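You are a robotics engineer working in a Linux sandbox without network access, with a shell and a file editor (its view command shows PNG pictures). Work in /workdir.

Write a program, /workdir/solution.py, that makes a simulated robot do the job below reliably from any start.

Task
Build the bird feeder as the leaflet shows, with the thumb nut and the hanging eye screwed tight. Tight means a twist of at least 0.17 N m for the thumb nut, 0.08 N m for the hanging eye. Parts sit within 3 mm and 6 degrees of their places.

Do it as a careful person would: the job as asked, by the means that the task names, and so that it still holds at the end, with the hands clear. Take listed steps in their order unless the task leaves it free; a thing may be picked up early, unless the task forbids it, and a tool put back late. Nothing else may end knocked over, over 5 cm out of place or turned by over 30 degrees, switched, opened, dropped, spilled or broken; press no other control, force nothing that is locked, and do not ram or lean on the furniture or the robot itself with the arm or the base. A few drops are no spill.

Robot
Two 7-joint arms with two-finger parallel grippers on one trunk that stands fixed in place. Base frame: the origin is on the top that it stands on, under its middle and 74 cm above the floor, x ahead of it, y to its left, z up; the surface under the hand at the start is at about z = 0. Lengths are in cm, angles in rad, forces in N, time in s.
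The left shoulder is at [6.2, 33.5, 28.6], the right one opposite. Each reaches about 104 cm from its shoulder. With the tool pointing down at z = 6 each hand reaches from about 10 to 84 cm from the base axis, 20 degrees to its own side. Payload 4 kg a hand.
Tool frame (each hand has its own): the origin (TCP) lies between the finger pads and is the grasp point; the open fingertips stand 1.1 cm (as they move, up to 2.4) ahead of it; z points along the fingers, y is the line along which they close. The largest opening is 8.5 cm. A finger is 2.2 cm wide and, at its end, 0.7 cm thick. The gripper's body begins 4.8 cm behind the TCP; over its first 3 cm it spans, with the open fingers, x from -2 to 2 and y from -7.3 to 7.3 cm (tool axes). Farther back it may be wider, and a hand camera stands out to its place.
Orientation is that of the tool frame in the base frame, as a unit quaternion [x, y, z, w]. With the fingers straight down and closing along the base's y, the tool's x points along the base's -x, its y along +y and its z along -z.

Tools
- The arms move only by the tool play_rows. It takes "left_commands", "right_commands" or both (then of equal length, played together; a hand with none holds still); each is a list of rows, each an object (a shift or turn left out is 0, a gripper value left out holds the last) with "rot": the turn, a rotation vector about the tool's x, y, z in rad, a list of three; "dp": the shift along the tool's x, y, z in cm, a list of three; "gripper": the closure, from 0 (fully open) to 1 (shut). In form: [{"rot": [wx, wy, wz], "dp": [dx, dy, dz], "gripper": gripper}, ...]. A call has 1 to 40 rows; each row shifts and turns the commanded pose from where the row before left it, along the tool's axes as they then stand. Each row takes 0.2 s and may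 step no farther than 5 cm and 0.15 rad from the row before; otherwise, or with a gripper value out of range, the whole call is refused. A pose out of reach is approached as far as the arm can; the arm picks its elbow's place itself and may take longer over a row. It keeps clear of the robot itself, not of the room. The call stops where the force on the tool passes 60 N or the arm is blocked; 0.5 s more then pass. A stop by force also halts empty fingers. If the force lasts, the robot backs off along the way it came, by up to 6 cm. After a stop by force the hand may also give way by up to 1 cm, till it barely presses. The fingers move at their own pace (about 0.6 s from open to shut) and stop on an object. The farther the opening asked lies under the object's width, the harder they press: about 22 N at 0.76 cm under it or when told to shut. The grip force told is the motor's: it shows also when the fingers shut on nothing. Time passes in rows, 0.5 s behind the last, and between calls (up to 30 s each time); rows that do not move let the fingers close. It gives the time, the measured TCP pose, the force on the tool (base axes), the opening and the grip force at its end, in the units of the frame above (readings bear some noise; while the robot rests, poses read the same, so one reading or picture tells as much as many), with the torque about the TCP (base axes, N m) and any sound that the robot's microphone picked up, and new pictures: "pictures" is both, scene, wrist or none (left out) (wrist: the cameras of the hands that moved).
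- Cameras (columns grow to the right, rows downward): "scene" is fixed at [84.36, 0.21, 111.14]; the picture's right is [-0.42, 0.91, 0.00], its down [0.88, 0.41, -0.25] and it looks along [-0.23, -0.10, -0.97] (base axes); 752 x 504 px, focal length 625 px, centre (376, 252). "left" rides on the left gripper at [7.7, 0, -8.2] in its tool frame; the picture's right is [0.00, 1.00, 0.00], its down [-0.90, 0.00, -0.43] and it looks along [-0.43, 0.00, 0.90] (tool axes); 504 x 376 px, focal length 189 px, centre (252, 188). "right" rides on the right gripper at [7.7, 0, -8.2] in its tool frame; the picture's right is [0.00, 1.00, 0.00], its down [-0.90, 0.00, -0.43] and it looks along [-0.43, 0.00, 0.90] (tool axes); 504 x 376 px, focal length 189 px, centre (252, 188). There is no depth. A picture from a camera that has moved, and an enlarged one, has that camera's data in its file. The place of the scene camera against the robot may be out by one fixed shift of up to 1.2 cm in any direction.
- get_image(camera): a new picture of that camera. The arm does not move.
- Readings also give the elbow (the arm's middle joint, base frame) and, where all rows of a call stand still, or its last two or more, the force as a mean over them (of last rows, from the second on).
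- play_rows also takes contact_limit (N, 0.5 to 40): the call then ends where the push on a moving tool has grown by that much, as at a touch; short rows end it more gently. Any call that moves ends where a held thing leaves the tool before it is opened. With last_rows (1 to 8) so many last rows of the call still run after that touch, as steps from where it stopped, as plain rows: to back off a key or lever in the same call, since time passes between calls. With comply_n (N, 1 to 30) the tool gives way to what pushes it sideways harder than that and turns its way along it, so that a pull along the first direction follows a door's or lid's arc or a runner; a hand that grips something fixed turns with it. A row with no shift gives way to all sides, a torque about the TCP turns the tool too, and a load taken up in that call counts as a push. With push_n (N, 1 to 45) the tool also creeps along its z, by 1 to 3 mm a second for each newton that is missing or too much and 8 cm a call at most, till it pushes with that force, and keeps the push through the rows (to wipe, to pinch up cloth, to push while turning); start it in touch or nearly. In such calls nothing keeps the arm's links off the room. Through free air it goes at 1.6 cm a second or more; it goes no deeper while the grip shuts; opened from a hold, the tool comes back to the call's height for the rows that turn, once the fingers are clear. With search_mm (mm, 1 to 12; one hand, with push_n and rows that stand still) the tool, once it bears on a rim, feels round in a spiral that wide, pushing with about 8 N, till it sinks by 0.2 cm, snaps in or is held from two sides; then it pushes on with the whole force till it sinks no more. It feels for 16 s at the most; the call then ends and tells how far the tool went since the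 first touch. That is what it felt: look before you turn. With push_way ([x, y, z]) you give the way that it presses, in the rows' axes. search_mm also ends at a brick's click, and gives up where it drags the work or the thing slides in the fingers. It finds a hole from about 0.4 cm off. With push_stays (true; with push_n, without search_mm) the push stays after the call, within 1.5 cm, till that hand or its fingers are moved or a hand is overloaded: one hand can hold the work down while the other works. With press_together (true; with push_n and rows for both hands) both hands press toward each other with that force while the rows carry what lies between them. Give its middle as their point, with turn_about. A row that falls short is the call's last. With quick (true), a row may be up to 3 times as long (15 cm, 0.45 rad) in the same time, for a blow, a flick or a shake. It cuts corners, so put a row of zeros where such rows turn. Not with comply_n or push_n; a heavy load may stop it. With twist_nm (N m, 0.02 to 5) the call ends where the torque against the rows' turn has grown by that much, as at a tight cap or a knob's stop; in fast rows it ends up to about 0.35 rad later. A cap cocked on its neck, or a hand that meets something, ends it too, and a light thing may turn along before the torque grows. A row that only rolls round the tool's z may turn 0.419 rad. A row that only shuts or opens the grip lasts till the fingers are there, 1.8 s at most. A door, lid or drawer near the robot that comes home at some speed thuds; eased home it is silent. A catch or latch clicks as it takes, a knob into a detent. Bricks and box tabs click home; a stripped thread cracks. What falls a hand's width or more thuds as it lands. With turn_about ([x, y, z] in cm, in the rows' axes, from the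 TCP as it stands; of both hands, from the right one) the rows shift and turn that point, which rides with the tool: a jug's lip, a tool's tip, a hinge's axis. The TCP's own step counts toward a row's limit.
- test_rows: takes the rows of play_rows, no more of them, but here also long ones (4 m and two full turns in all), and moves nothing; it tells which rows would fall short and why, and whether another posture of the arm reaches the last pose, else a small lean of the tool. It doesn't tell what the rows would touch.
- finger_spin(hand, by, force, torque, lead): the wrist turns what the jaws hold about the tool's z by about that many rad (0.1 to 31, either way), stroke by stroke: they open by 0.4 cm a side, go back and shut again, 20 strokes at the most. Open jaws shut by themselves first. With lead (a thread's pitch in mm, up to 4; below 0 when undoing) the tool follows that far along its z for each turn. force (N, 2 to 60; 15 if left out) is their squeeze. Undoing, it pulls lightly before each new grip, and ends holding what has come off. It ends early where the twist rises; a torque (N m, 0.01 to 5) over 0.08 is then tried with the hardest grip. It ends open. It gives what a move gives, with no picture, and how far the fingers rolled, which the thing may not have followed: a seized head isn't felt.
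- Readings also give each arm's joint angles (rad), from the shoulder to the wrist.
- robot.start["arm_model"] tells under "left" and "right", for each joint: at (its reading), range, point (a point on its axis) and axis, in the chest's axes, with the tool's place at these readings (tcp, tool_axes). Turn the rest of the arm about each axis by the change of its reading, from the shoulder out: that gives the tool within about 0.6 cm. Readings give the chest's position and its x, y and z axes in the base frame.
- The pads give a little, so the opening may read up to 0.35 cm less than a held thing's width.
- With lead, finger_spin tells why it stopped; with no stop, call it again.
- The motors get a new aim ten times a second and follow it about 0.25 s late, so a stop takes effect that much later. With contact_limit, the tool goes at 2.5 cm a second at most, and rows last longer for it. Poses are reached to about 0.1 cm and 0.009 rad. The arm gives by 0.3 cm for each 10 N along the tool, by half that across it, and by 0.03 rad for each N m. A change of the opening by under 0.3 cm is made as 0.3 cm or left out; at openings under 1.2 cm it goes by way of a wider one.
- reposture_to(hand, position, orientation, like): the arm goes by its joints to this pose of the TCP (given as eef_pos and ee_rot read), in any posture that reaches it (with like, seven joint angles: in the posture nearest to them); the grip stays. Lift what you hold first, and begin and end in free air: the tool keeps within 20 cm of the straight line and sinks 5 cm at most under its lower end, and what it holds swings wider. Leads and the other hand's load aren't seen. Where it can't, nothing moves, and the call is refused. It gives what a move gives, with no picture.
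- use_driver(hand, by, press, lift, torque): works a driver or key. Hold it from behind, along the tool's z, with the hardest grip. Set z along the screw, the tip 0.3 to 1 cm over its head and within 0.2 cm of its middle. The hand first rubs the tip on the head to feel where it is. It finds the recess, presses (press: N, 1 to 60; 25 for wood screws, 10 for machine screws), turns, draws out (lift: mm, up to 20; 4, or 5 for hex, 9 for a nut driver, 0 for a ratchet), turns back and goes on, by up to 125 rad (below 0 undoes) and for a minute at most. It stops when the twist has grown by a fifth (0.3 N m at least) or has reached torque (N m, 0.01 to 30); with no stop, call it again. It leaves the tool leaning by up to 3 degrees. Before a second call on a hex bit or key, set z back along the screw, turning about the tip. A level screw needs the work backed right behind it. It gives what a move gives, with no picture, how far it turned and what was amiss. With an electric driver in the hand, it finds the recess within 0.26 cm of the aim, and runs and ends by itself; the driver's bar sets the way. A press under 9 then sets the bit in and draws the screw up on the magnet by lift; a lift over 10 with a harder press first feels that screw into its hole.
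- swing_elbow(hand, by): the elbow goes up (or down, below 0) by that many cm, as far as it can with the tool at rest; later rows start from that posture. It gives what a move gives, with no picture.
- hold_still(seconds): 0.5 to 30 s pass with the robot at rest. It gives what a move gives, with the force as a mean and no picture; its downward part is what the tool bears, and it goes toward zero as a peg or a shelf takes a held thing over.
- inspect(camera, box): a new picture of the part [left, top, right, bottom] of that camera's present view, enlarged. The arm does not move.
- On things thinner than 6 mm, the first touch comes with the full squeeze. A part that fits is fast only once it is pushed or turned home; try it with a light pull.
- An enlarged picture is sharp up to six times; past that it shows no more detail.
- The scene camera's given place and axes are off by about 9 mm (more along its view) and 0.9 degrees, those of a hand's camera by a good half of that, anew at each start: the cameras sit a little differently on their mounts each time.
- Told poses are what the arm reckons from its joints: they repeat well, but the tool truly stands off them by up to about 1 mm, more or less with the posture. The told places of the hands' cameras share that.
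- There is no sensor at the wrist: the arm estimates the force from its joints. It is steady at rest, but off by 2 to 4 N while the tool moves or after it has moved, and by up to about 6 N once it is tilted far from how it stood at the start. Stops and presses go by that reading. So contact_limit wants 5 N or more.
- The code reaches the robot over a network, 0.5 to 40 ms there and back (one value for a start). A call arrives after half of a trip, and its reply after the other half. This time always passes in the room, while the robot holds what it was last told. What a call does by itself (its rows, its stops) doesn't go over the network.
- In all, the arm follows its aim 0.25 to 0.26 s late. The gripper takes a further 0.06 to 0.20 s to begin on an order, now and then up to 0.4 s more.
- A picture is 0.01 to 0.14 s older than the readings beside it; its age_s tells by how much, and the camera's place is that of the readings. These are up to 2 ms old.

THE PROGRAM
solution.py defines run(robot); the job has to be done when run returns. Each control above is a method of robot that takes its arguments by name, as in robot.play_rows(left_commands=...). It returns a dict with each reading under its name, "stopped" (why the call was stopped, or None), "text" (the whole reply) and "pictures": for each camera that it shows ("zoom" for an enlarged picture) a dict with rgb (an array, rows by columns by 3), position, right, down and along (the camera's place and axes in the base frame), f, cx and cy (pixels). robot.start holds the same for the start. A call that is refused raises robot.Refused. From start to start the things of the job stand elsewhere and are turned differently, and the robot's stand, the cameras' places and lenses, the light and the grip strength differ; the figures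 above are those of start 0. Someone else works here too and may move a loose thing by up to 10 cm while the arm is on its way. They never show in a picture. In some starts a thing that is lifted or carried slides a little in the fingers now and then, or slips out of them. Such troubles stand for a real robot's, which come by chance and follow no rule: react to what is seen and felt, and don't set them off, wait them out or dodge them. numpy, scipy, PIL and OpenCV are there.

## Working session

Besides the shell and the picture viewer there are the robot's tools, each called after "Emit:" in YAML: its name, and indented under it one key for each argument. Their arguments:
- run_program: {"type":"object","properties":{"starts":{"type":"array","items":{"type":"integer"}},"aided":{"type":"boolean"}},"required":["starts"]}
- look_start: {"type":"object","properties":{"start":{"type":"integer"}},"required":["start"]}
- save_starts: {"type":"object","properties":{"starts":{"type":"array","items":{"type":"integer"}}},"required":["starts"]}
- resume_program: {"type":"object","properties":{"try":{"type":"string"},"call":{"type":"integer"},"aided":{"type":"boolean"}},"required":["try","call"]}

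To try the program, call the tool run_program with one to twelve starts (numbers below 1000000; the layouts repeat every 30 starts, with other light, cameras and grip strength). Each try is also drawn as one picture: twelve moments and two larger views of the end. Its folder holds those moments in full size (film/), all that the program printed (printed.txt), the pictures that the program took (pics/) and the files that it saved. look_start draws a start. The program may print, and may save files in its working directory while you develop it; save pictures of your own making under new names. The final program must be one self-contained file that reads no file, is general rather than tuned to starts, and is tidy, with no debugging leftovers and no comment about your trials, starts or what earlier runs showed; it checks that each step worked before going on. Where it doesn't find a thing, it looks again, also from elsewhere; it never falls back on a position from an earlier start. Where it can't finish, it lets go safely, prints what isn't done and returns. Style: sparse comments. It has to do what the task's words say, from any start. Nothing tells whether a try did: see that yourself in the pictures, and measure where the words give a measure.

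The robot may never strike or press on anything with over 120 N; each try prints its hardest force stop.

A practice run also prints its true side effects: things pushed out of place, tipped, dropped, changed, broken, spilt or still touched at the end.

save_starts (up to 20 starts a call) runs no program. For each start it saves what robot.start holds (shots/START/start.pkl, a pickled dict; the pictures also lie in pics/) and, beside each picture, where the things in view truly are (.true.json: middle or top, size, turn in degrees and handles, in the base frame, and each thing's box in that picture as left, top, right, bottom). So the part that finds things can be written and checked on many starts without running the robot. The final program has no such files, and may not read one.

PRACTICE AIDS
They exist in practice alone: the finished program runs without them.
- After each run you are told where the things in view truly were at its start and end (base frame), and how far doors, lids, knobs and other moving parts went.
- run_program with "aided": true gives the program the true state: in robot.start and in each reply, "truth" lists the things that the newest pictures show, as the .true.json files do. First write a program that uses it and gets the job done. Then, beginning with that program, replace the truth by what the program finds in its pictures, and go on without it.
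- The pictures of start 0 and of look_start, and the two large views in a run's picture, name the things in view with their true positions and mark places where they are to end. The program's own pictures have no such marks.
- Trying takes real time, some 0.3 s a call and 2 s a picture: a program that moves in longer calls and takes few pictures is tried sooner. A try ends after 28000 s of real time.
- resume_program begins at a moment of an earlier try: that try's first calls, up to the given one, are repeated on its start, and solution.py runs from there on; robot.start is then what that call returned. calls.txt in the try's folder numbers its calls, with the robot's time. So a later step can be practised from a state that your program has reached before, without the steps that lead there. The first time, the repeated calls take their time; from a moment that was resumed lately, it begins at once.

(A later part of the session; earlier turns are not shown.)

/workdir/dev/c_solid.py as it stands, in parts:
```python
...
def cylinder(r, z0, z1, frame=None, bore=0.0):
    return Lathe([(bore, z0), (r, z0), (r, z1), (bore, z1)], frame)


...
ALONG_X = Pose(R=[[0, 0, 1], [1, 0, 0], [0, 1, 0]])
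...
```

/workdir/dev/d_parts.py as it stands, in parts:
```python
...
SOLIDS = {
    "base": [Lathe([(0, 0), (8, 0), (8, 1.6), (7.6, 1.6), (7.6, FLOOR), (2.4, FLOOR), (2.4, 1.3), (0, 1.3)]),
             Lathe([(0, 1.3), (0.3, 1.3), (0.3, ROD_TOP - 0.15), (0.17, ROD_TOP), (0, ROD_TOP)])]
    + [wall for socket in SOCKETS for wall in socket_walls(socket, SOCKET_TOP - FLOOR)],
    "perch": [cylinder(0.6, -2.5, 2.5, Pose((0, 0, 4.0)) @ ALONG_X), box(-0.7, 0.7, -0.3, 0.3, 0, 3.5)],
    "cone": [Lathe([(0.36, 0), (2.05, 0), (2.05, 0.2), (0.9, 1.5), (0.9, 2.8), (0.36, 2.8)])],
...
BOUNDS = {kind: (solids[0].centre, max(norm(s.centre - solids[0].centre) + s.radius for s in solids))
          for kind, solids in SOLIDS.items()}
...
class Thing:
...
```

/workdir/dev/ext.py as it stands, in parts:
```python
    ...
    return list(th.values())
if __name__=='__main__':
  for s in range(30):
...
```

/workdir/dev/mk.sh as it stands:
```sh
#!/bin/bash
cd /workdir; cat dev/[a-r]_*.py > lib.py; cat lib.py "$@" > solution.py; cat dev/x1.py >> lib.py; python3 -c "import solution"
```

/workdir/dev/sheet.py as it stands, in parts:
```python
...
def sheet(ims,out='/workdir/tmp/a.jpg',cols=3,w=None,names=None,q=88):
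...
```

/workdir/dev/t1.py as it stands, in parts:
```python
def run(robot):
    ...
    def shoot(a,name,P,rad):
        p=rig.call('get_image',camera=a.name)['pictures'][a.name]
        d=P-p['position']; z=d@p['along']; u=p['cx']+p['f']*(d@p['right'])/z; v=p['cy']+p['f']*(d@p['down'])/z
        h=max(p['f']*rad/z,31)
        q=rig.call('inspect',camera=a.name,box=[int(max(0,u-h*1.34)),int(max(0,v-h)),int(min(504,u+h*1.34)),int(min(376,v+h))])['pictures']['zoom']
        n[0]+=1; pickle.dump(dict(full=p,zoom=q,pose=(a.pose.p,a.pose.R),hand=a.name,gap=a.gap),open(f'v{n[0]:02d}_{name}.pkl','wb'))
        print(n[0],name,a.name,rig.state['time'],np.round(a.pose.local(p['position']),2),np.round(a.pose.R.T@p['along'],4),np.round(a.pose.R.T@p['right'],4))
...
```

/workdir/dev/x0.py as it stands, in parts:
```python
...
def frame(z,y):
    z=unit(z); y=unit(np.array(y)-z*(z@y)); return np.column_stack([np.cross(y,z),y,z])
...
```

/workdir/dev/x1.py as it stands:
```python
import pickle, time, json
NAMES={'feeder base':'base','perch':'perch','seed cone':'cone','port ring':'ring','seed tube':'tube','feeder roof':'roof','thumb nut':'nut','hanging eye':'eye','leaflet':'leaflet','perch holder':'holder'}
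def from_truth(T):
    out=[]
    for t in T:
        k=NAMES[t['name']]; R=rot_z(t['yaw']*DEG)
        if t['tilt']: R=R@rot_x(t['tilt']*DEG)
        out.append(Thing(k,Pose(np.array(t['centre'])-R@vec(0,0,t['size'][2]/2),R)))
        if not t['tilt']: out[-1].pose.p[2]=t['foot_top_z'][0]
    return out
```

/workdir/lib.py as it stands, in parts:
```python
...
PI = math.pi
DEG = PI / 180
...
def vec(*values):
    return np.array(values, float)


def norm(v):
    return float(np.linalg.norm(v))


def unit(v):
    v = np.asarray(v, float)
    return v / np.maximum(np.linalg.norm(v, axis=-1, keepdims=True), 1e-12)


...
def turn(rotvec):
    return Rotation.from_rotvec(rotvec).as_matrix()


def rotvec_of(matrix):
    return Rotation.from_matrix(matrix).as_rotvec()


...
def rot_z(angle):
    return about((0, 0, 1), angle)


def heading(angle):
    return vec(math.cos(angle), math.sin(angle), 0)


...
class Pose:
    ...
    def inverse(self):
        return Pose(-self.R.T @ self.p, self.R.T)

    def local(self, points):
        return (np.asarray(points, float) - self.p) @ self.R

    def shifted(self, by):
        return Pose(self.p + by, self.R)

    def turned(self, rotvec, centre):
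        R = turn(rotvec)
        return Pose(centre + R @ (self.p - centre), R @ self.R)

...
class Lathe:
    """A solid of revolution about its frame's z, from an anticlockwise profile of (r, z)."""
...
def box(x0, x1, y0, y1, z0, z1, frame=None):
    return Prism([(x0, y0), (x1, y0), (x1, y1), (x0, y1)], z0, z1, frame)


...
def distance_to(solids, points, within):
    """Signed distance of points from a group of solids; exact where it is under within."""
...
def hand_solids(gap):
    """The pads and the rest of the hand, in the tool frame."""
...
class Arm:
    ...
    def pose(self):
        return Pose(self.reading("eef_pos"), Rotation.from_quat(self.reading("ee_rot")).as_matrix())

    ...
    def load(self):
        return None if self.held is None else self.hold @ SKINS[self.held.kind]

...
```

View /workdir/tmp/a.jpg

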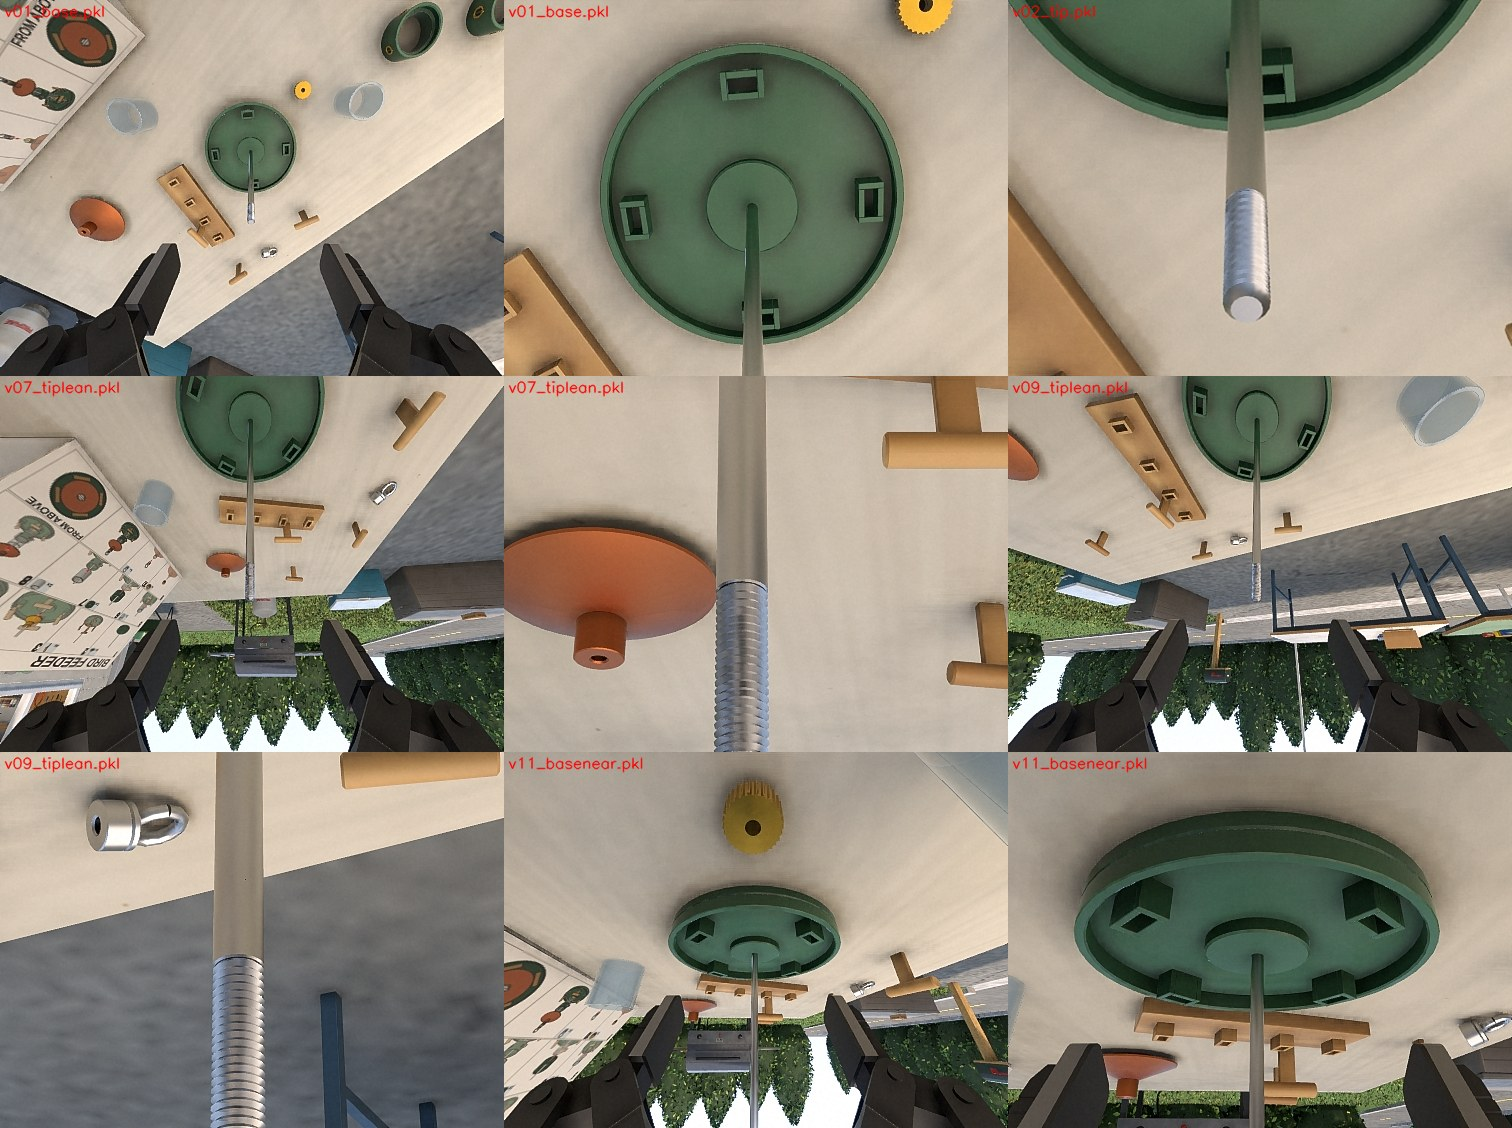

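View /workdir/tmp/b.jpg

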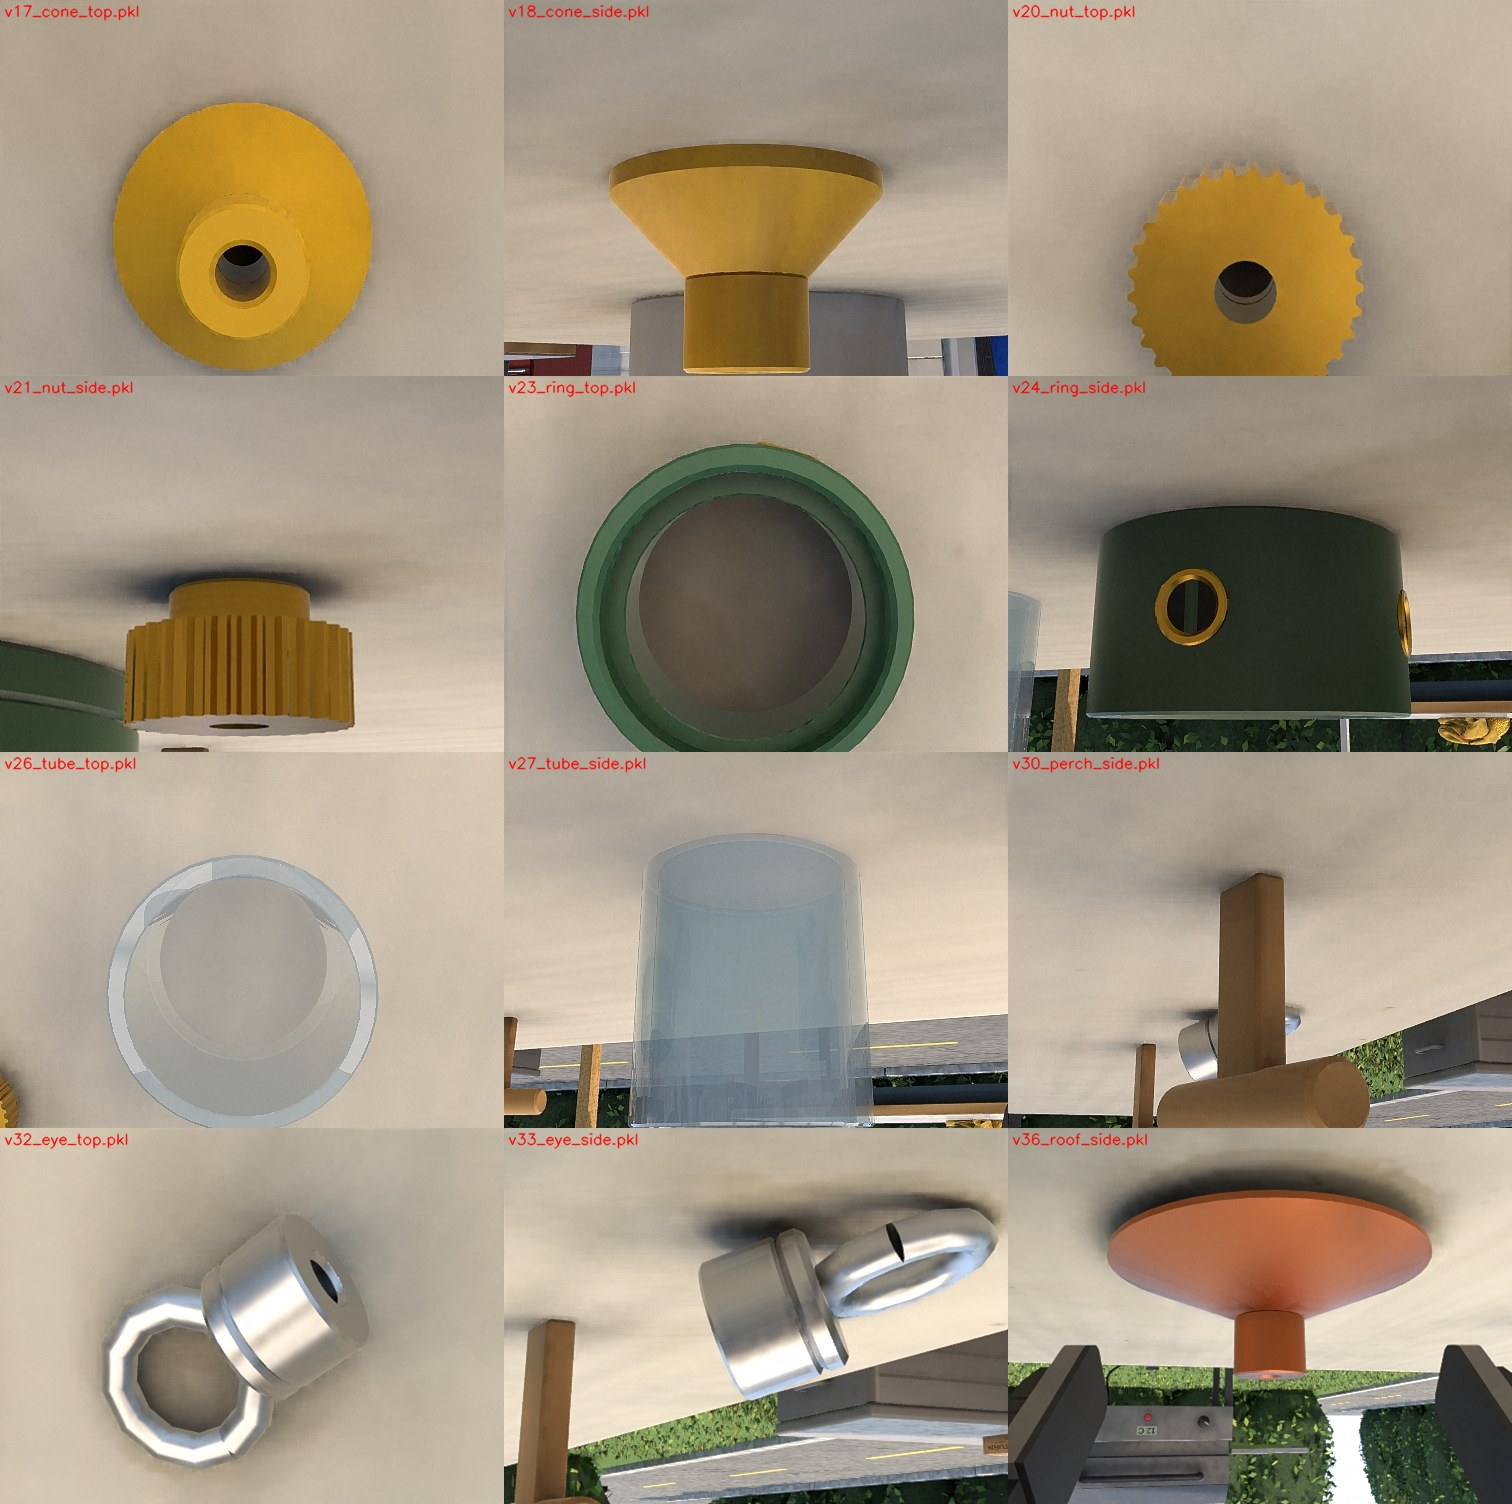

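```bash
cd /workdir; cat > dev/f_see.py <<'E'
# ---------------------------------------------------------------- fitting shapes to pictures

class View:
    """A picture with its camera; error corrects the camera's told place."""

    def __init__(self, picture, error=None, hand=None):
        self.rgb = np.asarray(picture["rgb"])
        axes = np.column_stack([picture["right"], picture["down"], picture["along"]])
        self.told = Pose(picture["position"], Rotation.from_matrix(axes).as_matrix())
        self.frame = self.told @ (error or Pose())
        self.f, self.middle = float(picture["f"]), vec(picture["cx"], picture["cy"]) - 0.5
        self.size = vec(*self.rgb.shape[1::-1])
        self.hand = hand
        self.smooth = cv2.GaussianBlur(self.rgb.astype(np.float32), (0, 0), 0.8)

    def project(self, points):
        c = self.frame.local(points)
        return self.f * c[..., :2] / np.maximum(c[..., 2:], 1e-3) + self.middle

    def rays(self, pixels):
        flat = (np.asarray(pixels, float) - self.middle) / self.f
        return np.concatenate([flat, np.ones_like(flat[..., :1])], -1) @ self.frame.R.T

    def on_level(self, pixels, z):
        rays = self.rays(pixels)
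        return self.frame.p + rays * (z - self.frame.p[2]) / np.minimum(rays[..., 2:], -1e-3)

    def scale(self, point):
        """Pixels to the centimetre at a point."""
        return self.f / max(self.frame.local(point)[2], 1.0)

    def shows(self, points, border=2):
        pixels = self.project(points)
        return (pixels > border).all(-1) & (pixels < self.size - 1 - border).all(-1) & (self.frame.local(points)[..., 2] > 1)

    def sample(self, image, pixels):
        pixels = np.asarray(pixels, np.float32)
        return cv2.remap(image, pixels[..., 0], pixels[..., 1], cv2.INTER_LINEAR, borderMode=cv2.BORDER_REPLICATE)

    def unhidden(self, points, things):
        """Which points have a free line to the camera."""
        to_eye = self.frame.p - points
        length = np.linalg.norm(to_eye, axis=1)
        free, gone, live = np.ones(len(points), bool), np.full(len(points), 0.08), np.arange(len(points))
        things = [thing for thing in things if thing.kind != "tube"]
        while len(live):
            here = points[live] + to_eye[live] * (gone[live] / length[live])[:, None]
            within = 1.5 + gone[live].min() / 4
            distance = np.min([np.full(len(live), within)] + [thing.distance(here, within) for thing in things], 0)
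            if self.hand:
                distance = np.minimum(distance, distance_to(self.hand[1], self.hand[0].local(here), within + 0.1) - 0.06)
            free[live[distance < -0.015]] = False
            gone[live] += np.maximum(distance, 0.07 + 0.05 * gone[live])
            live = live[free[live] & (gone[live] < length[live] - 2)]
        return free

    def edge_profiles(self, pixels, normals, reach):
        """The strength of edges across each normal, at whole pixels from -reach to reach."""
        steps = np.arange(-reach - 0.5, reach + 1)[None, :, None] * normals[:, None]
        along = normals[:, None, ::-1] * vec(1, -1)
        colours = sum(self.sample(self.smooth, pixels[:, None] + steps + k * along) for k in (-2.0, 0.0, 2.0)) / 3
        slope = np.linalg.norm(np.diff(colours, axis=1), axis=2)
        return slope, slope / np.sqrt(20 + colours.mean(2)[:, 1:] + colours.mean(2)[:, :-1])


def model_edges(kind, eye, spacing):
    return [np.concatenate(part) for part in zip(*(solid.edges(eye, spacing) for solid in SOLIDS[kind]))]


def seen_edges(view, thing, others, count):
    """Edge points of a thing that a view shows, in the thing's frame, with their directions."""
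    spacing = max(4 / view.scale(thing.centre), 0.06)
    points, ways, outline = model_edges(thing.kind, thing.pose.local(view.frame.p), spacing)
    keep = np.flatnonzero(view.shows(thing.pose @ points, 4))
    keep = keep[np.linspace(0, len(keep) - 1, min(len(keep), 2 * count)).astype(int)]
    keep = keep[view.unhidden(thing.pose @ points[keep], [thing] + others)]
    return points[keep], ways[keep], outline[keep]


def edge_motion(view, points, ways, centre):
    """Pixels and normals of edge points, and their motion across the edge with a shift and a turn about centre."""
    pixels = view.project(points)
    along = unit(view.project(points + 0.01 * ways) - pixels)
    normals = along[:, ::-1] * vec(1, -1)
    c = view.frame.local(points)
    slope = view.f / c[:, 2:] * np.column_stack([normals, -(normals * c[:, :2]).sum(1) / c[:, 2]]) @ view.frame.R.T
    return pixels, normals, np.hstack([slope, np.cross(points - centre, slope)])


def strongest_edges(view, pixels, normals, width):
    """The offset of the likeliest edge from each pixel, and how clear it is (0 to 1)."""
    reach = math.ceil(2.5 * width) + 1
    slope, strength = view.edge_profiles(pixels, normals, reach)
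    offsets = np.arange(-reach + 1, reach)
    left, middle, right = slope[:, :-2], slope[:, 1:-1], slope[:, 2:]
    clear = (strength / (strength + 0.3))[:, 1:-1] * (middle >= left) * (middle > right)
    best = np.argmax(clear ** 2 * np.exp(-0.5 * (offsets / width) ** 2), 1)
    rows = np.arange(len(best))
    a, b, c = left[rows, best], middle[rows, best], right[rows, best]
    return offsets[best] + np.clip(0.5 * (a - c) / np.minimum(a - 2 * b + c, -1e-6), -0.5, 0.5), clear[rows, best]


@dataclass
class Fit:
    pose: Pose
    support: float = 0.0
    count: int = 0
    centre: np.ndarray = None
    information: np.ndarray = field(default_factory=lambda: np.zeros((6, 6)))


def fit_shape(views, kind, pose, spread, axes=np.eye(3), others=(), centre=None, search=True, count=350):
    """Fits a thing to the edges in pictures. spread: its doubt in shift and turn along axes, about centre."""
    centre = pose @ BOUNDS[kind][0] if centre is None else centre
    basis = np.kron(np.eye(2), axes) * spread
    others = [thing for thing in others if thing.kind != "trunk"]
    x = np.zeros(6)

    def posed(x):
        twist = basis @ x
        return pose.turned(twist[3:], centre).shifted(twist[:3])

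    def in_views(x, edges):
        now, pivot = posed(x), centre + (basis @ x)[:3]
        for view, (points, ways, _) in zip(views, edges):
            if len(points):
                pixels, normals, motion = edge_motion(view, now @ points, ways @ now.R.T, pivot)
                yield view, pixels, normals, motion @ basis

    random = np.random.default_rng(0)
    for size in (1.0, 0.3) if search else ():
        edges = [seen_edges(view, Thing(kind, posed(x)), others, count // 2) for view in views]
        profiles = []
        for view, pixels, normals, motion in in_views(x, edges):
            typical = np.median(np.linalg.norm(motion, axis=1)) * size
            reach = int(np.clip(3.5 * typical, 5, 120))
            strength = view.edge_profiles(pixels, normals, reach)[1]
            profiles.append(((strength / (strength + 0.3)).astype(np.float32), motion, reach, typical))
        if not profiles:
            return Fit(pose)
        mean, scatter = np.zeros(6), np.eye(6) * size ** 2
        for blur in (0.14, 0.1, 0.07, 0.04):
            trials = np.vstack([mean, random.multivariate_normal(mean, scatter * 1.5, 1500)])
            score = -0.002 * ((x + trials) ** 2).sum(1)
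            for strength, motion, reach, typical in profiles:
                soft = cv2.dilate(strength, np.ones((1, 1 + 2 * int(blur * typical)), np.uint8))
                soft = cv2.GaussianBlur(soft, (0, 1), max(0.6, blur * typical / 2))
                index = np.clip(np.rint(trials @ motion.T).astype(int) + reach, 0, 2 * reach)
                score += soft[np.arange(len(soft)), index].sum(1) / sum(len(p[0]) for p in profiles)
            elite = trials[np.argsort(-score)[:25]]
            mean, scatter = elite[:3].mean(0), np.cov(elite.T) + np.eye(6) * (blur * size / 3) ** 2
        x = x + mean
    for width, fresh in ((4, True), (2.5, False), (1.5, True), (1.2, False)):
        if fresh:
            edges = [seen_edges(view, Thing(kind, posed(x)), others, count) for view in views]
        found = [(*strongest_edges(view, pixels, normals, width), motion) for view, pixels, normals, motion in in_views(x, edges)]
        if not found:
            return Fit(pose)
        offsets, clear, motion = (np.concatenate(part) for part in zip(*found))
        step = np.zeros(6)
        for _ in range(6):
            weight = 0.3 * clear ** 2 / (1 + ((offsets - motion @ step) / (0.6 * width)) ** 2) ** 2
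            normal = motion.T @ (motion * weight[:, None])
            step = np.linalg.solve(normal + np.eye(6), motion.T @ (weight * offsets) - x)
        x = x + step
    support = np.mean(np.clip(clear / 0.55, 0, 1) ** 2 * (np.abs(offsets - motion @ step) < 1.3))
    back = np.linalg.inv(basis)
    return Fit(posed(x), float(support), len(offsets), centre + (basis @ x)[:3], back.T @ normal @ back)


def lens_error_from(sightings, pose):
    """The camera's offset on its mount that makes the fits of one fixed thing agree. sightings: (told camera, fit)."""
    arm_noise = np.diag([0.04] * 3 + [0.0008] * 3) ** 2
    terms = []
    for told, used, fit in sightings:
        lever = np.eye(6)
        lever[:3, 3:] = np.cross(fit.centre - told.p, np.eye(3))
        doubt = np.linalg.inv(fit.information + 1e-6 * np.eye(6)) + lever @ arm_noise @ lever.T
        terms.append((told, used.inverse(), fit, np.linalg.inv(np.linalg.cholesky(doubt))))

    def unpack(x):
        return Pose(x[:3], turn(x[3:6])), Pose(pose.p + x[6:9], turn(x[9:]) @ pose.R)

    def misfit(x):
        error, true = unpack(x)
        out = [x[:3] / 0.5, x[3:6] / 0.012, [true.p[2] / 0.1], true.R[:2, 2] / 0.002]
        for told, back, fit, weights in terms:
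            moved = told @ error @ back
            seen = moved @ fit.pose
            pivot = fit.pose.local(fit.centre)
            out.append(weights @ np.concatenate([seen @ pivot - true @ pivot, rotvec_of(seen.R @ true.R.T)]))
        return np.concatenate(out)

    result = least_squares(misfit, np.zeros(12), loss="soft_l1", f_scale=2.0, x_scale=([0.1] * 3 + [0.002] * 3) * 2)
    return *unpack(result.x), float(np.sqrt(np.mean(result.fun ** 2)))


E
sed -i 's|SOCKETS = .*|SOCKETS = [Pose(SOCKET_RADIUS * heading(a) + FLOOR * UP, rot_z(a + PI / 2)) for a in PI / 4 + np.arange(4) * PI / 2]|' dev/d_parts.py
cat >> dev/x1.py <<'E'
def overlay(view,things,others=(),gamma=.7,col=(0,0,255)):
    im=(255*(view.rgb[:,:,::-1]/255.)**gamma).astype(np.uint8).copy()
    for t in things:
        P,W,O=seen_edges(view,t,[o for o in others if o is not t],500)
        for u,o in zip(view.project(t.pose@P),O):
            x,y=np.rint(u).astype(int); im[y,x]=col if o else (255,0,255)
    return im
def fingers(gap):
    p,r=hand_solids(gap); return p+r[:7]
def load_view(fn,which='zoom',err=None):
    d=pickle.load(open(fn,'rb')); return View(d[which],err,(Pose(*d['pose']),fingers(d['gap'])))
def truth_of(s):
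    import sys; sys.path.insert(0,'/workdir/dev'); import ext
    return from_truth(ext.things(s%30))
def show(p): return f"{np.round(p.p,3)} yaw {p.yaw/DEG:.2f} tilt {np.round(p.R[:2,2]/DEG,2)}"
E
dev/mk.sh dev/x1.py dev/t1.py; cat > tmp/f1.py <<'E'
import sys,glob; sys.path[:0]=['/workdir','/workdir/dev']
from lib import *; from sheet import *
F=sorted(glob.glob('/workdir/runs/009_start1/v*.pkl')); T=truth_of(1); b=[t for t in T if t.kind=='base'][0]
ims=[]
for i,w in ((1,'zoom'),(3,'zoom'),(7,'full'),(10,'zoom'),(11,'zoom'),(13,'zoom')):
    v=load_view(F[i-1],w); t0=time.time()
    f=fit_shape([v],'base',b.pose,[.5,.5,.5,.01,.01,.02]); print(i,show(f.pose),f.support,f.count,time.time()-t0)
    ims.append(overlay(v,[Thing('base',f.pose)]))
sheet(ims)
E
python3 tmp/f1.py
```

```text
1 [ 50.569 -10.385   1.046] yaw 139.47 tilt [0.12 0.25] 0.912287712097168 638 0.25344371795654297
3 [ 48.988 -10.665   0.994] yaw 139.49 tilt [ 0.12 -0.28] 0.9353045225143433 649 0.22763538360595703
7 [ 49.656 -10.389   1.252] yaw 139.44 tilt [0.04 0.04] 0.9173476696014404 524 0.17560267448425293
10 [ 50.618 -10.846   0.253] yaw 138.74 tilt [-0.53 -0.19] 0.38413098454475403 394 0.13272809982299805
11 [ 49.677 -10.374   1.304] yaw 139.55 tilt [ 0.48 -0.28] 0.7089055776596069 596 0.24780631065368652
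13 [50.102 -9.978  1.302] yaw 139.40 tilt [0.48 0.68] 0.7113263010978699 581 0.23667550086975098
```

View /workdir/tmp/a.jpg

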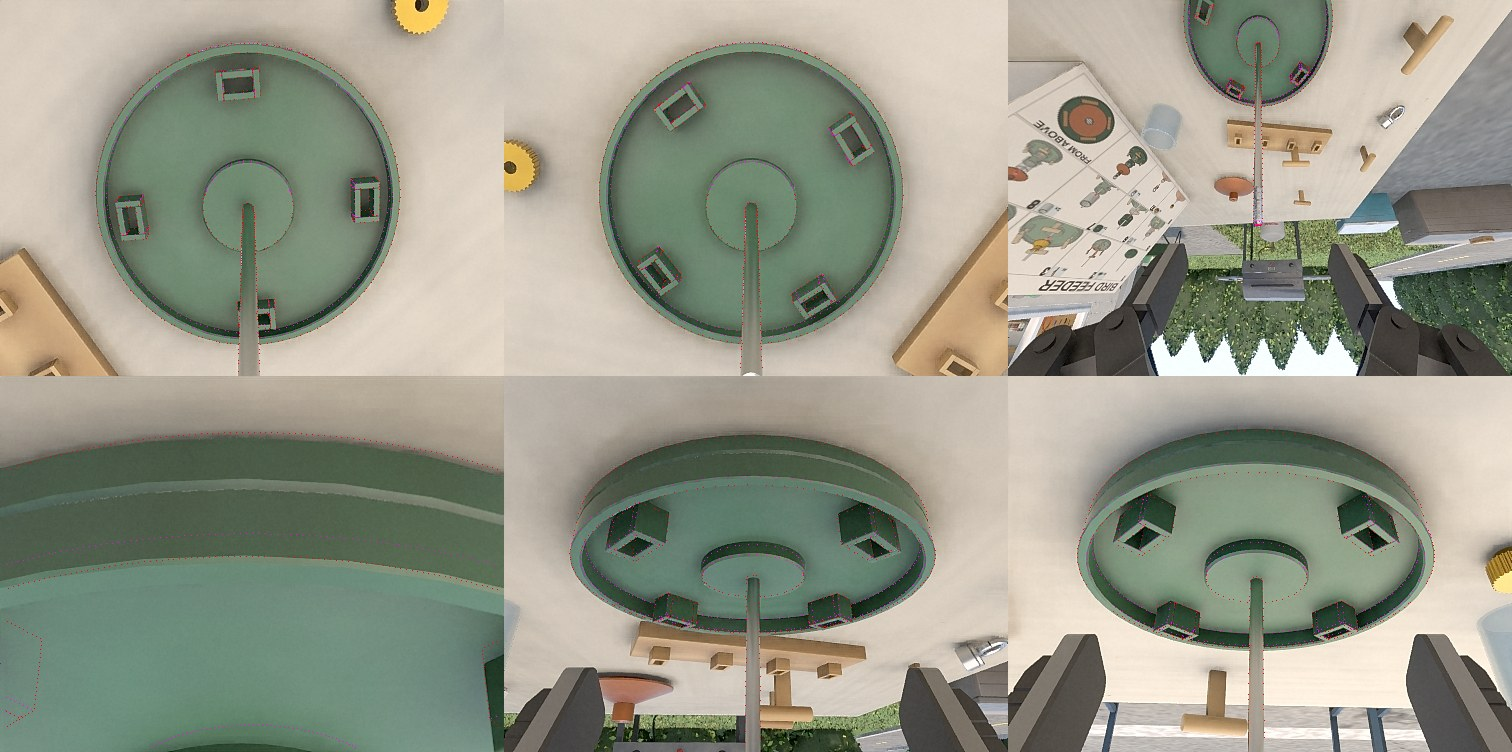

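```bash
cd /workdir; cat > dev/dims.py <<'E'
import sys,glob; sys.path[:0]=['/workdir','/workdir/dev']
import lib
from lib import *; from sheet import *
def solve(kind,make,D,views,pose,err,free_err=False,spread=(.3,.3,.1,.003,.003,.05),dsig=.15,widths=(8,6,5,4,3,2.5,2,1.5,1.5,1.2),vs=(.04,.001),fixed=()):
    keys=[k for k in D if k not in fixed]; D=dict(D); D0=dict(D); nv=len(views); n=12+len(keys)+6*nv
    pert=[np.zeros(6) for _ in views]; tot=np.zeros(n)
    sig=np.r_[spread,([.5]*3+[.01]*3) if free_err else [1e-6]*6,[dsig]*len(keys),([vs[0]]*3+[vs[1]]*3)*nv]
    for w in widths:
        A=[];b=[];C=[]
        for i,v in enumerate(views):
            v.frame=v.told@err@Pose(pert[i][:3],turn(pert[i][3:]))
            SOLIDS[kind]=make(**D); th=Thing(kind,pose); eye=pose.local(v.frame.p); sp=max(4/v.scale(th.centre),.06)*1.0137
            P,W,O=model_edges(kind,eye,sp)
            keep=np.flatnonzero(v.shows(pose@P,4)); keep=keep[np.linspace(0,len(keep)-1,min(len(keep),1200)).astype(int)]
            keep=keep[v.unhidden(pose@P[keep],[th])]
            px,nr,M=edge_motion(v,pose@P[keep],W[keep]@pose.R.T,th.centre)
            _,_,Mc=edge_motion(v,pose@P[keep],W[keep]@pose.R.T,v.frame.p)
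            Mc=-Mc@np.kron(np.eye(2),v.frame.R)
            J=np.zeros((len(keep),n)); J[:,:6]=M; J[:,6:12]=Mc; J[:,12+len(keys)+6*i:][:,:6]=Mc
            for j,k in enumerate(keys):
                for e in (1e-5,-1e-5):
                    SOLIDS[kind]=make(**{**D,k:D[k]+e}); P2=model_edges(kind,eye,sp)[0]
                    if len(P2)==len(P) and np.abs(P2-P).max()<1e-2: J[:,12+j]=((P2-P)[keep]@pose.R.T*M[:,:3]).sum(1)/e; break
            o,c=strongest_edges(v,px,nr,w); A.append(J);b.append(o);C.append(c)
        ns=np.cumsum([len(x) for x in b])[:-1]
        A=np.vstack(A)*sig;b=np.concatenate(b);C=np.concatenate(C); st=np.zeros(n)
        for _ in range(8):
            wt=.3*C**2/(1+((b-A@st)/(.6*w))**2)**2; N=A.T@(A*wt[:,None])+np.eye(n); st=np.linalg.solve(N,A.T@(wt*b)-tot)
        tot+=st; d=st*sig; res=b-A@st
        pose=pose.turned(d[3:6],Thing(kind,pose).centre).shifted(d[:3]); err=err@Pose(d[6:9],turn(d[9:12]))
        for j,k in enumerate(keys): D[k]+=d[12+j]
        for i in range(nv): pert[i]=pert[i]+d[12+len(keys)+6*i:][:6]
    sd=np.sqrt(np.diag(np.linalg.inv(N)))*sig
    print(kind,show(pose),{k:f'{D[k]:.3f}±{sd[12+j]:.3f}' for j,k in enumerate(keys)})
    print('   support',[round(np.mean(np.abs(r)<1.2),2) for r in np.split(res,ns)])
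    if free_err: print('err',np.round(err.p,3),np.round(rotvec_of(err.R)/DEG,3),np.round(sd[6:12],4),'pert',np.round(np.std(pert,0),4))
    SOLIDS[kind]=make(**D)
    return pose,err,D
F=sorted(glob.glob('/workdir/runs/009_start1/v*.pkl')); T=truth_of(1); G=lambda k:[t for t in T if t.kind==k]
def V(*sel): return [load_view(F[abs(i)-1],'zoom' if i>0 else 'full') for i in sel]
def mkbase(R,Ri,H,fl,br,bh,rr,top,ch,cr,sr,st,ix,iy,ox,oy):
    S=[Lathe([(0,0),(R,0),(R,H),(Ri,H),(Ri,fl),(br,fl),(br,bh),(0,bh)]),Lathe([(0,bh),(rr,bh),(rr,top-ch),(cr,top),(0,top)])]
    for a in PI/4+np.arange(4)*PI/2:
        f=Pose(sr*heading(a),rot_z(a+PI/2))
        for s in (f,f@Pose(R=rot_z(PI))): S+=[box(ix,ox,-oy,oy,fl,st,s),box(-ix,ix,iy,oy,fl,st,s)]
    return S
if __name__=='__main__':
    views=V(1,2,3,4,5,6,-7,7,-8,8,-9,9,11,13,16); b=G('base')[0]
    S=[]
    for v in V(1,3,5,-7,-8,-9,11,13,16):
        f=fit_shape([v],'base',b.pose,[.5,.5,.5,.01,.01,.02]); S.append((v.told,v.frame,f))
    err,pose,rms=lens_error_from(S,b.pose); print(np.round(err.p,3),np.round(rotvec_of(err.R)/DEG,3),show(pose),rms)
    D=dict(R=8,Ri=7.6,H=1.8,fl=.8,br=2.4,bh=1.3,rr=.3,top=22.5,ch=.15,cr=.17,sr=6.2,st=2.1,ix=.75,iy=.35,ox=1.05,oy=.65)
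    for k in range(2): pose,err,D=solve('base',mkbase,D,views,pose,err,True,fixed=('top',))
    pickle.dump((err.p,err.R),open('/workdir/tmp/err1.pkl','wb'))
    sheet([overlay(views[i],[Thing('base',pose)]) for i in (0,1,7,12,13,14)])
E
python3 dev/dims.py
```

```text
[ 0.119 -1.221  0.458] [-0.088  0.351 -0.181] [ 49.705 -10.093   0.074] yaw 139.81 tilt [0.08 0.03] 1.0224870790572635
base [ 49.701 -10.083   0.104] yaw 139.70 tilt [ 0.02 -0.01] {'R': '8.016±0.010', 'Ri': '7.556±0.010', 'H': '1.634±0.013', 'fl': '0.744±0.014', 'br': '2.412±0.009', 'bh': '1.211±0.019', 'rr': '0.300±0.001', 'ch': '0.158±0.021', 'cr': '0.199±0.005', 'sr': '6.212±0.008', 'st': '2.089±0.012', 'ix': '0.754±0.005', 'iy': '0.347±0.005', 'ox': '1.040±0.005', 'oy': '0.642±0.004'}
   support [np.float64(0.88), np.float64(0.98), np.float64(0.89), np.float64(0.96), np.float64(0.83), np.float64(0.96), np.float64(0.92), np.float64(0.98), np.float64(0.93), np.float64(0.99), np.float64(0.9), np.float64(0.76), np.float64(0.88), np.float64(0.82), np.float64(0.88)]
err [ 0.116 -1.092  0.422] [ 0.127  0.344 -0.13 ] [0.017  0.0426 0.038  0.0007 0.0008 0.001 ] pert [0.0121 0.0113 0.0111 0.0002 0.0001 0.0001]
base [ 49.701 -10.082   0.12 ] yaw 139.70 tilt [ 0.02 -0.01] {'R': '8.014±0.011', 'Ri': '7.555±0.010', 'H': '1.628±0.013', 'fl': '0.739±0.014', 'br': '2.412±0.009', 'bh': '1.205±0.019', 'rr': '0.300±0.001', 'ch': '0.158±0.021', 'cr': '0.199±0.005', 'sr': '6.211±0.008', 'st': '2.085±0.012', 'ix': '0.754±0.005', 'iy': '0.347±0.005', 'ox': '1.040±0.005', 'oy': '0.641±0.004'}
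   support [np.float64(0.88), np.float64(0.97), np.float64(0.89), np.float64(0.96), np.float64(0.83), np.float64(0.96), np.float64(0.92), np.float64(0.98), np.float64(0.93), np.float64(0.98), np.float64(0.91), np.float64(0.77), np.float64(0.88), np.float64(0.81), np.float64(0.88)]
err [ 0.116 -1.079  0.419] [ 0.14   0.343 -0.128] [0.017  0.0426 0.038  0.0007 0.0008 0.001 ] pert [0.0121 0.0111 0.011  0.0002 0.0001 0.0001]
```

```bash
cd /workdir; cat > tmp/f2.py <<'E'
import sys; sys.path[:0]=['/workdir','/workdir/dev']
from dims import *
err=Pose(*pickle.load(open('/workdir/tmp/err1.pkl','rb'))); ims=[]
def go(kind,mk,D,sel,t,e=err,pre=(.3,.3,.1,.003,.003,.05),showi=(0,1),**k):
    views=V(*sel); SOLIDS[kind]=mk(**D)
    for v in views: v.frame=v.told@e
    pose=fit_shape(views,kind,t.pose,pre).pose
    for _ in range(2): pose,_,D=solve(kind,mk,D,views,pose,e,**k)
    ims.extend(overlay(views[i],[Thing(kind,pose)]) for i in showi)
go('cone',lambda R,h0,nr,h1,H,hr,cr:[Lathe([(hr,0),(R,0),(R,h0),(nr,h1),(nr,H),(cr,H),(hr,H-cr+hr)])],dict(R=2.05,h0=.25,nr=.85,h1=1.55,H=2.8,hr=.36,cr=.44),(17,18,19),G('cone')[0])
go('nut',lambda R,h0,cr,H,hr:[Lathe([(hr,0),(cr,0),(cr,h0),(R,h0),(R,H),(hr,H)])],dict(R=1.22,h0=.5,cr=.78,H=1.5,hr=.32),(20,21,22),G('nut')[0])
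go('ring',lambda R,H,r1,r2,d:[Lathe([(r1,0),(R,0),(R,H),(r1,H),(r1,H-d),(r2,H-d),(r2,d),(r1,d)])],dict(R=2.85,H=3.2,r1=2.55,r2=2.2,d=.6),(23,24,25),G('ring')[0])
go('tube',lambda R,H,r:[cylinder(R,0,H,bore=r)],dict(R=2.5,H=5.5,r=2.2),(26,27,28),G('tube')[1])
go('perch',lambda r,L,z,a,b:[cylinder(r,-L,L,Pose((0,0,z))@ALONG_X),box(-a,a,-b,b,0,z-.5)],dict(r=.6,L=2.5,z=4.,a=.7,b=.3),(29,30,31),G('perch')[0])
sheet(ims,cols=4,w=378)
E
python3 tmp/f2.py | sed 's/np.float64//g'
```

```text
cone [21.142  0.901  0.045] yaw 28.07 tilt [-0.02  0.05] {'R': '2.045±0.005', 'h0': '0.299±0.003', 'nr': '0.898±0.003', 'h1': '1.510±0.006', 'H': '2.741±0.008', 'hr': '0.371±0.004', 'cr': '0.374±0.004'}
   support [(0.96), (0.87), (0.94)]
cone [21.142  0.901  0.044] yaw 28.08 tilt [-0.03  0.05] {'R': '2.045±0.005', 'h0': '0.299±0.003', 'nr': '0.898±0.003', 'h1': '1.510±0.006', 'H': '2.741±0.008', 'hr': '0.371±0.004', 'cr': '0.374±0.004'}
   support [(0.96), (0.87), (0.94)]
nut [39.97  -1.994  0.071] yaw 122.03 tilt [0.18 0.07] {'R': '1.271±0.004', 'h0': '0.466±0.007', 'cr': '0.801±0.007', 'H': '1.460±0.007', 'hr': '0.334±0.003'}
   support [(0.78), (0.93), (0.78)]
nut [39.967 -1.996  0.073] yaw 122.05 tilt [0.24 0.11] {'R': '1.271±0.004', 'h0': '0.466±0.007', 'cr': '0.800±0.007', 'H': '1.460±0.007', 'hr': '0.334±0.003'}
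   support [(0.77), (0.94), (0.79)]
ring [33.096 12.05   0.068] yaw -143.00 tilt [-0.45 -0.3 ] {'R': '2.949±0.008', 'H': '3.141±0.009', 'r1': '2.548±0.007', 'r2': '2.191±0.007', 'd': '0.653±0.018'}
   support [(0.88), (0.87), (0.82)]
ring [33.098 12.051  0.075] yaw -142.99 tilt [-0.51 -0.35] {'R': '2.949±0.008', 'H': '3.139±0.009', 'r1': '2.548±0.007', 'r2': '2.190±0.007', 'd': '0.648±0.018'}
   support [(0.87), (0.88), (0.83)]
tube [41.536  6.114  0.055] yaw 132.35 tilt [0.23 0.09] {'R': '2.504±0.007', 'H': '5.415±0.017', 'r': '2.165±0.008'}
   support [(0.87), (0.95), (0.83)]
tube [41.522  6.106  0.06 ] yaw 132.40 tilt [0.36 0.17] {'R': '2.503±0.007', 'H': '5.404±0.017', 'r': '2.169±0.008'}
   support [(0.88), (0.96), (0.82)]
perch [63.017  0.869  0.078] yaw -61.10 tilt [-0.04 -0.04] {'r': '0.597±0.003', 'L': '2.399±0.016', 'z': '3.962±0.016', 'a': '0.663±0.008', 'b': '0.275±0.006'}
   support [(0.93), (0.88), (0.84)]
perch [63.008  0.873  0.086] yaw -61.11 tilt [-0.04 -0.02] {'r': '0.596±0.003', 'L': '2.395±0.015', 'z': '3.958±0.016', 'a': '0.662±0.008', 'b': '0.275±0.006'}
   support [(0.93), (0.87), (0.85)]
```

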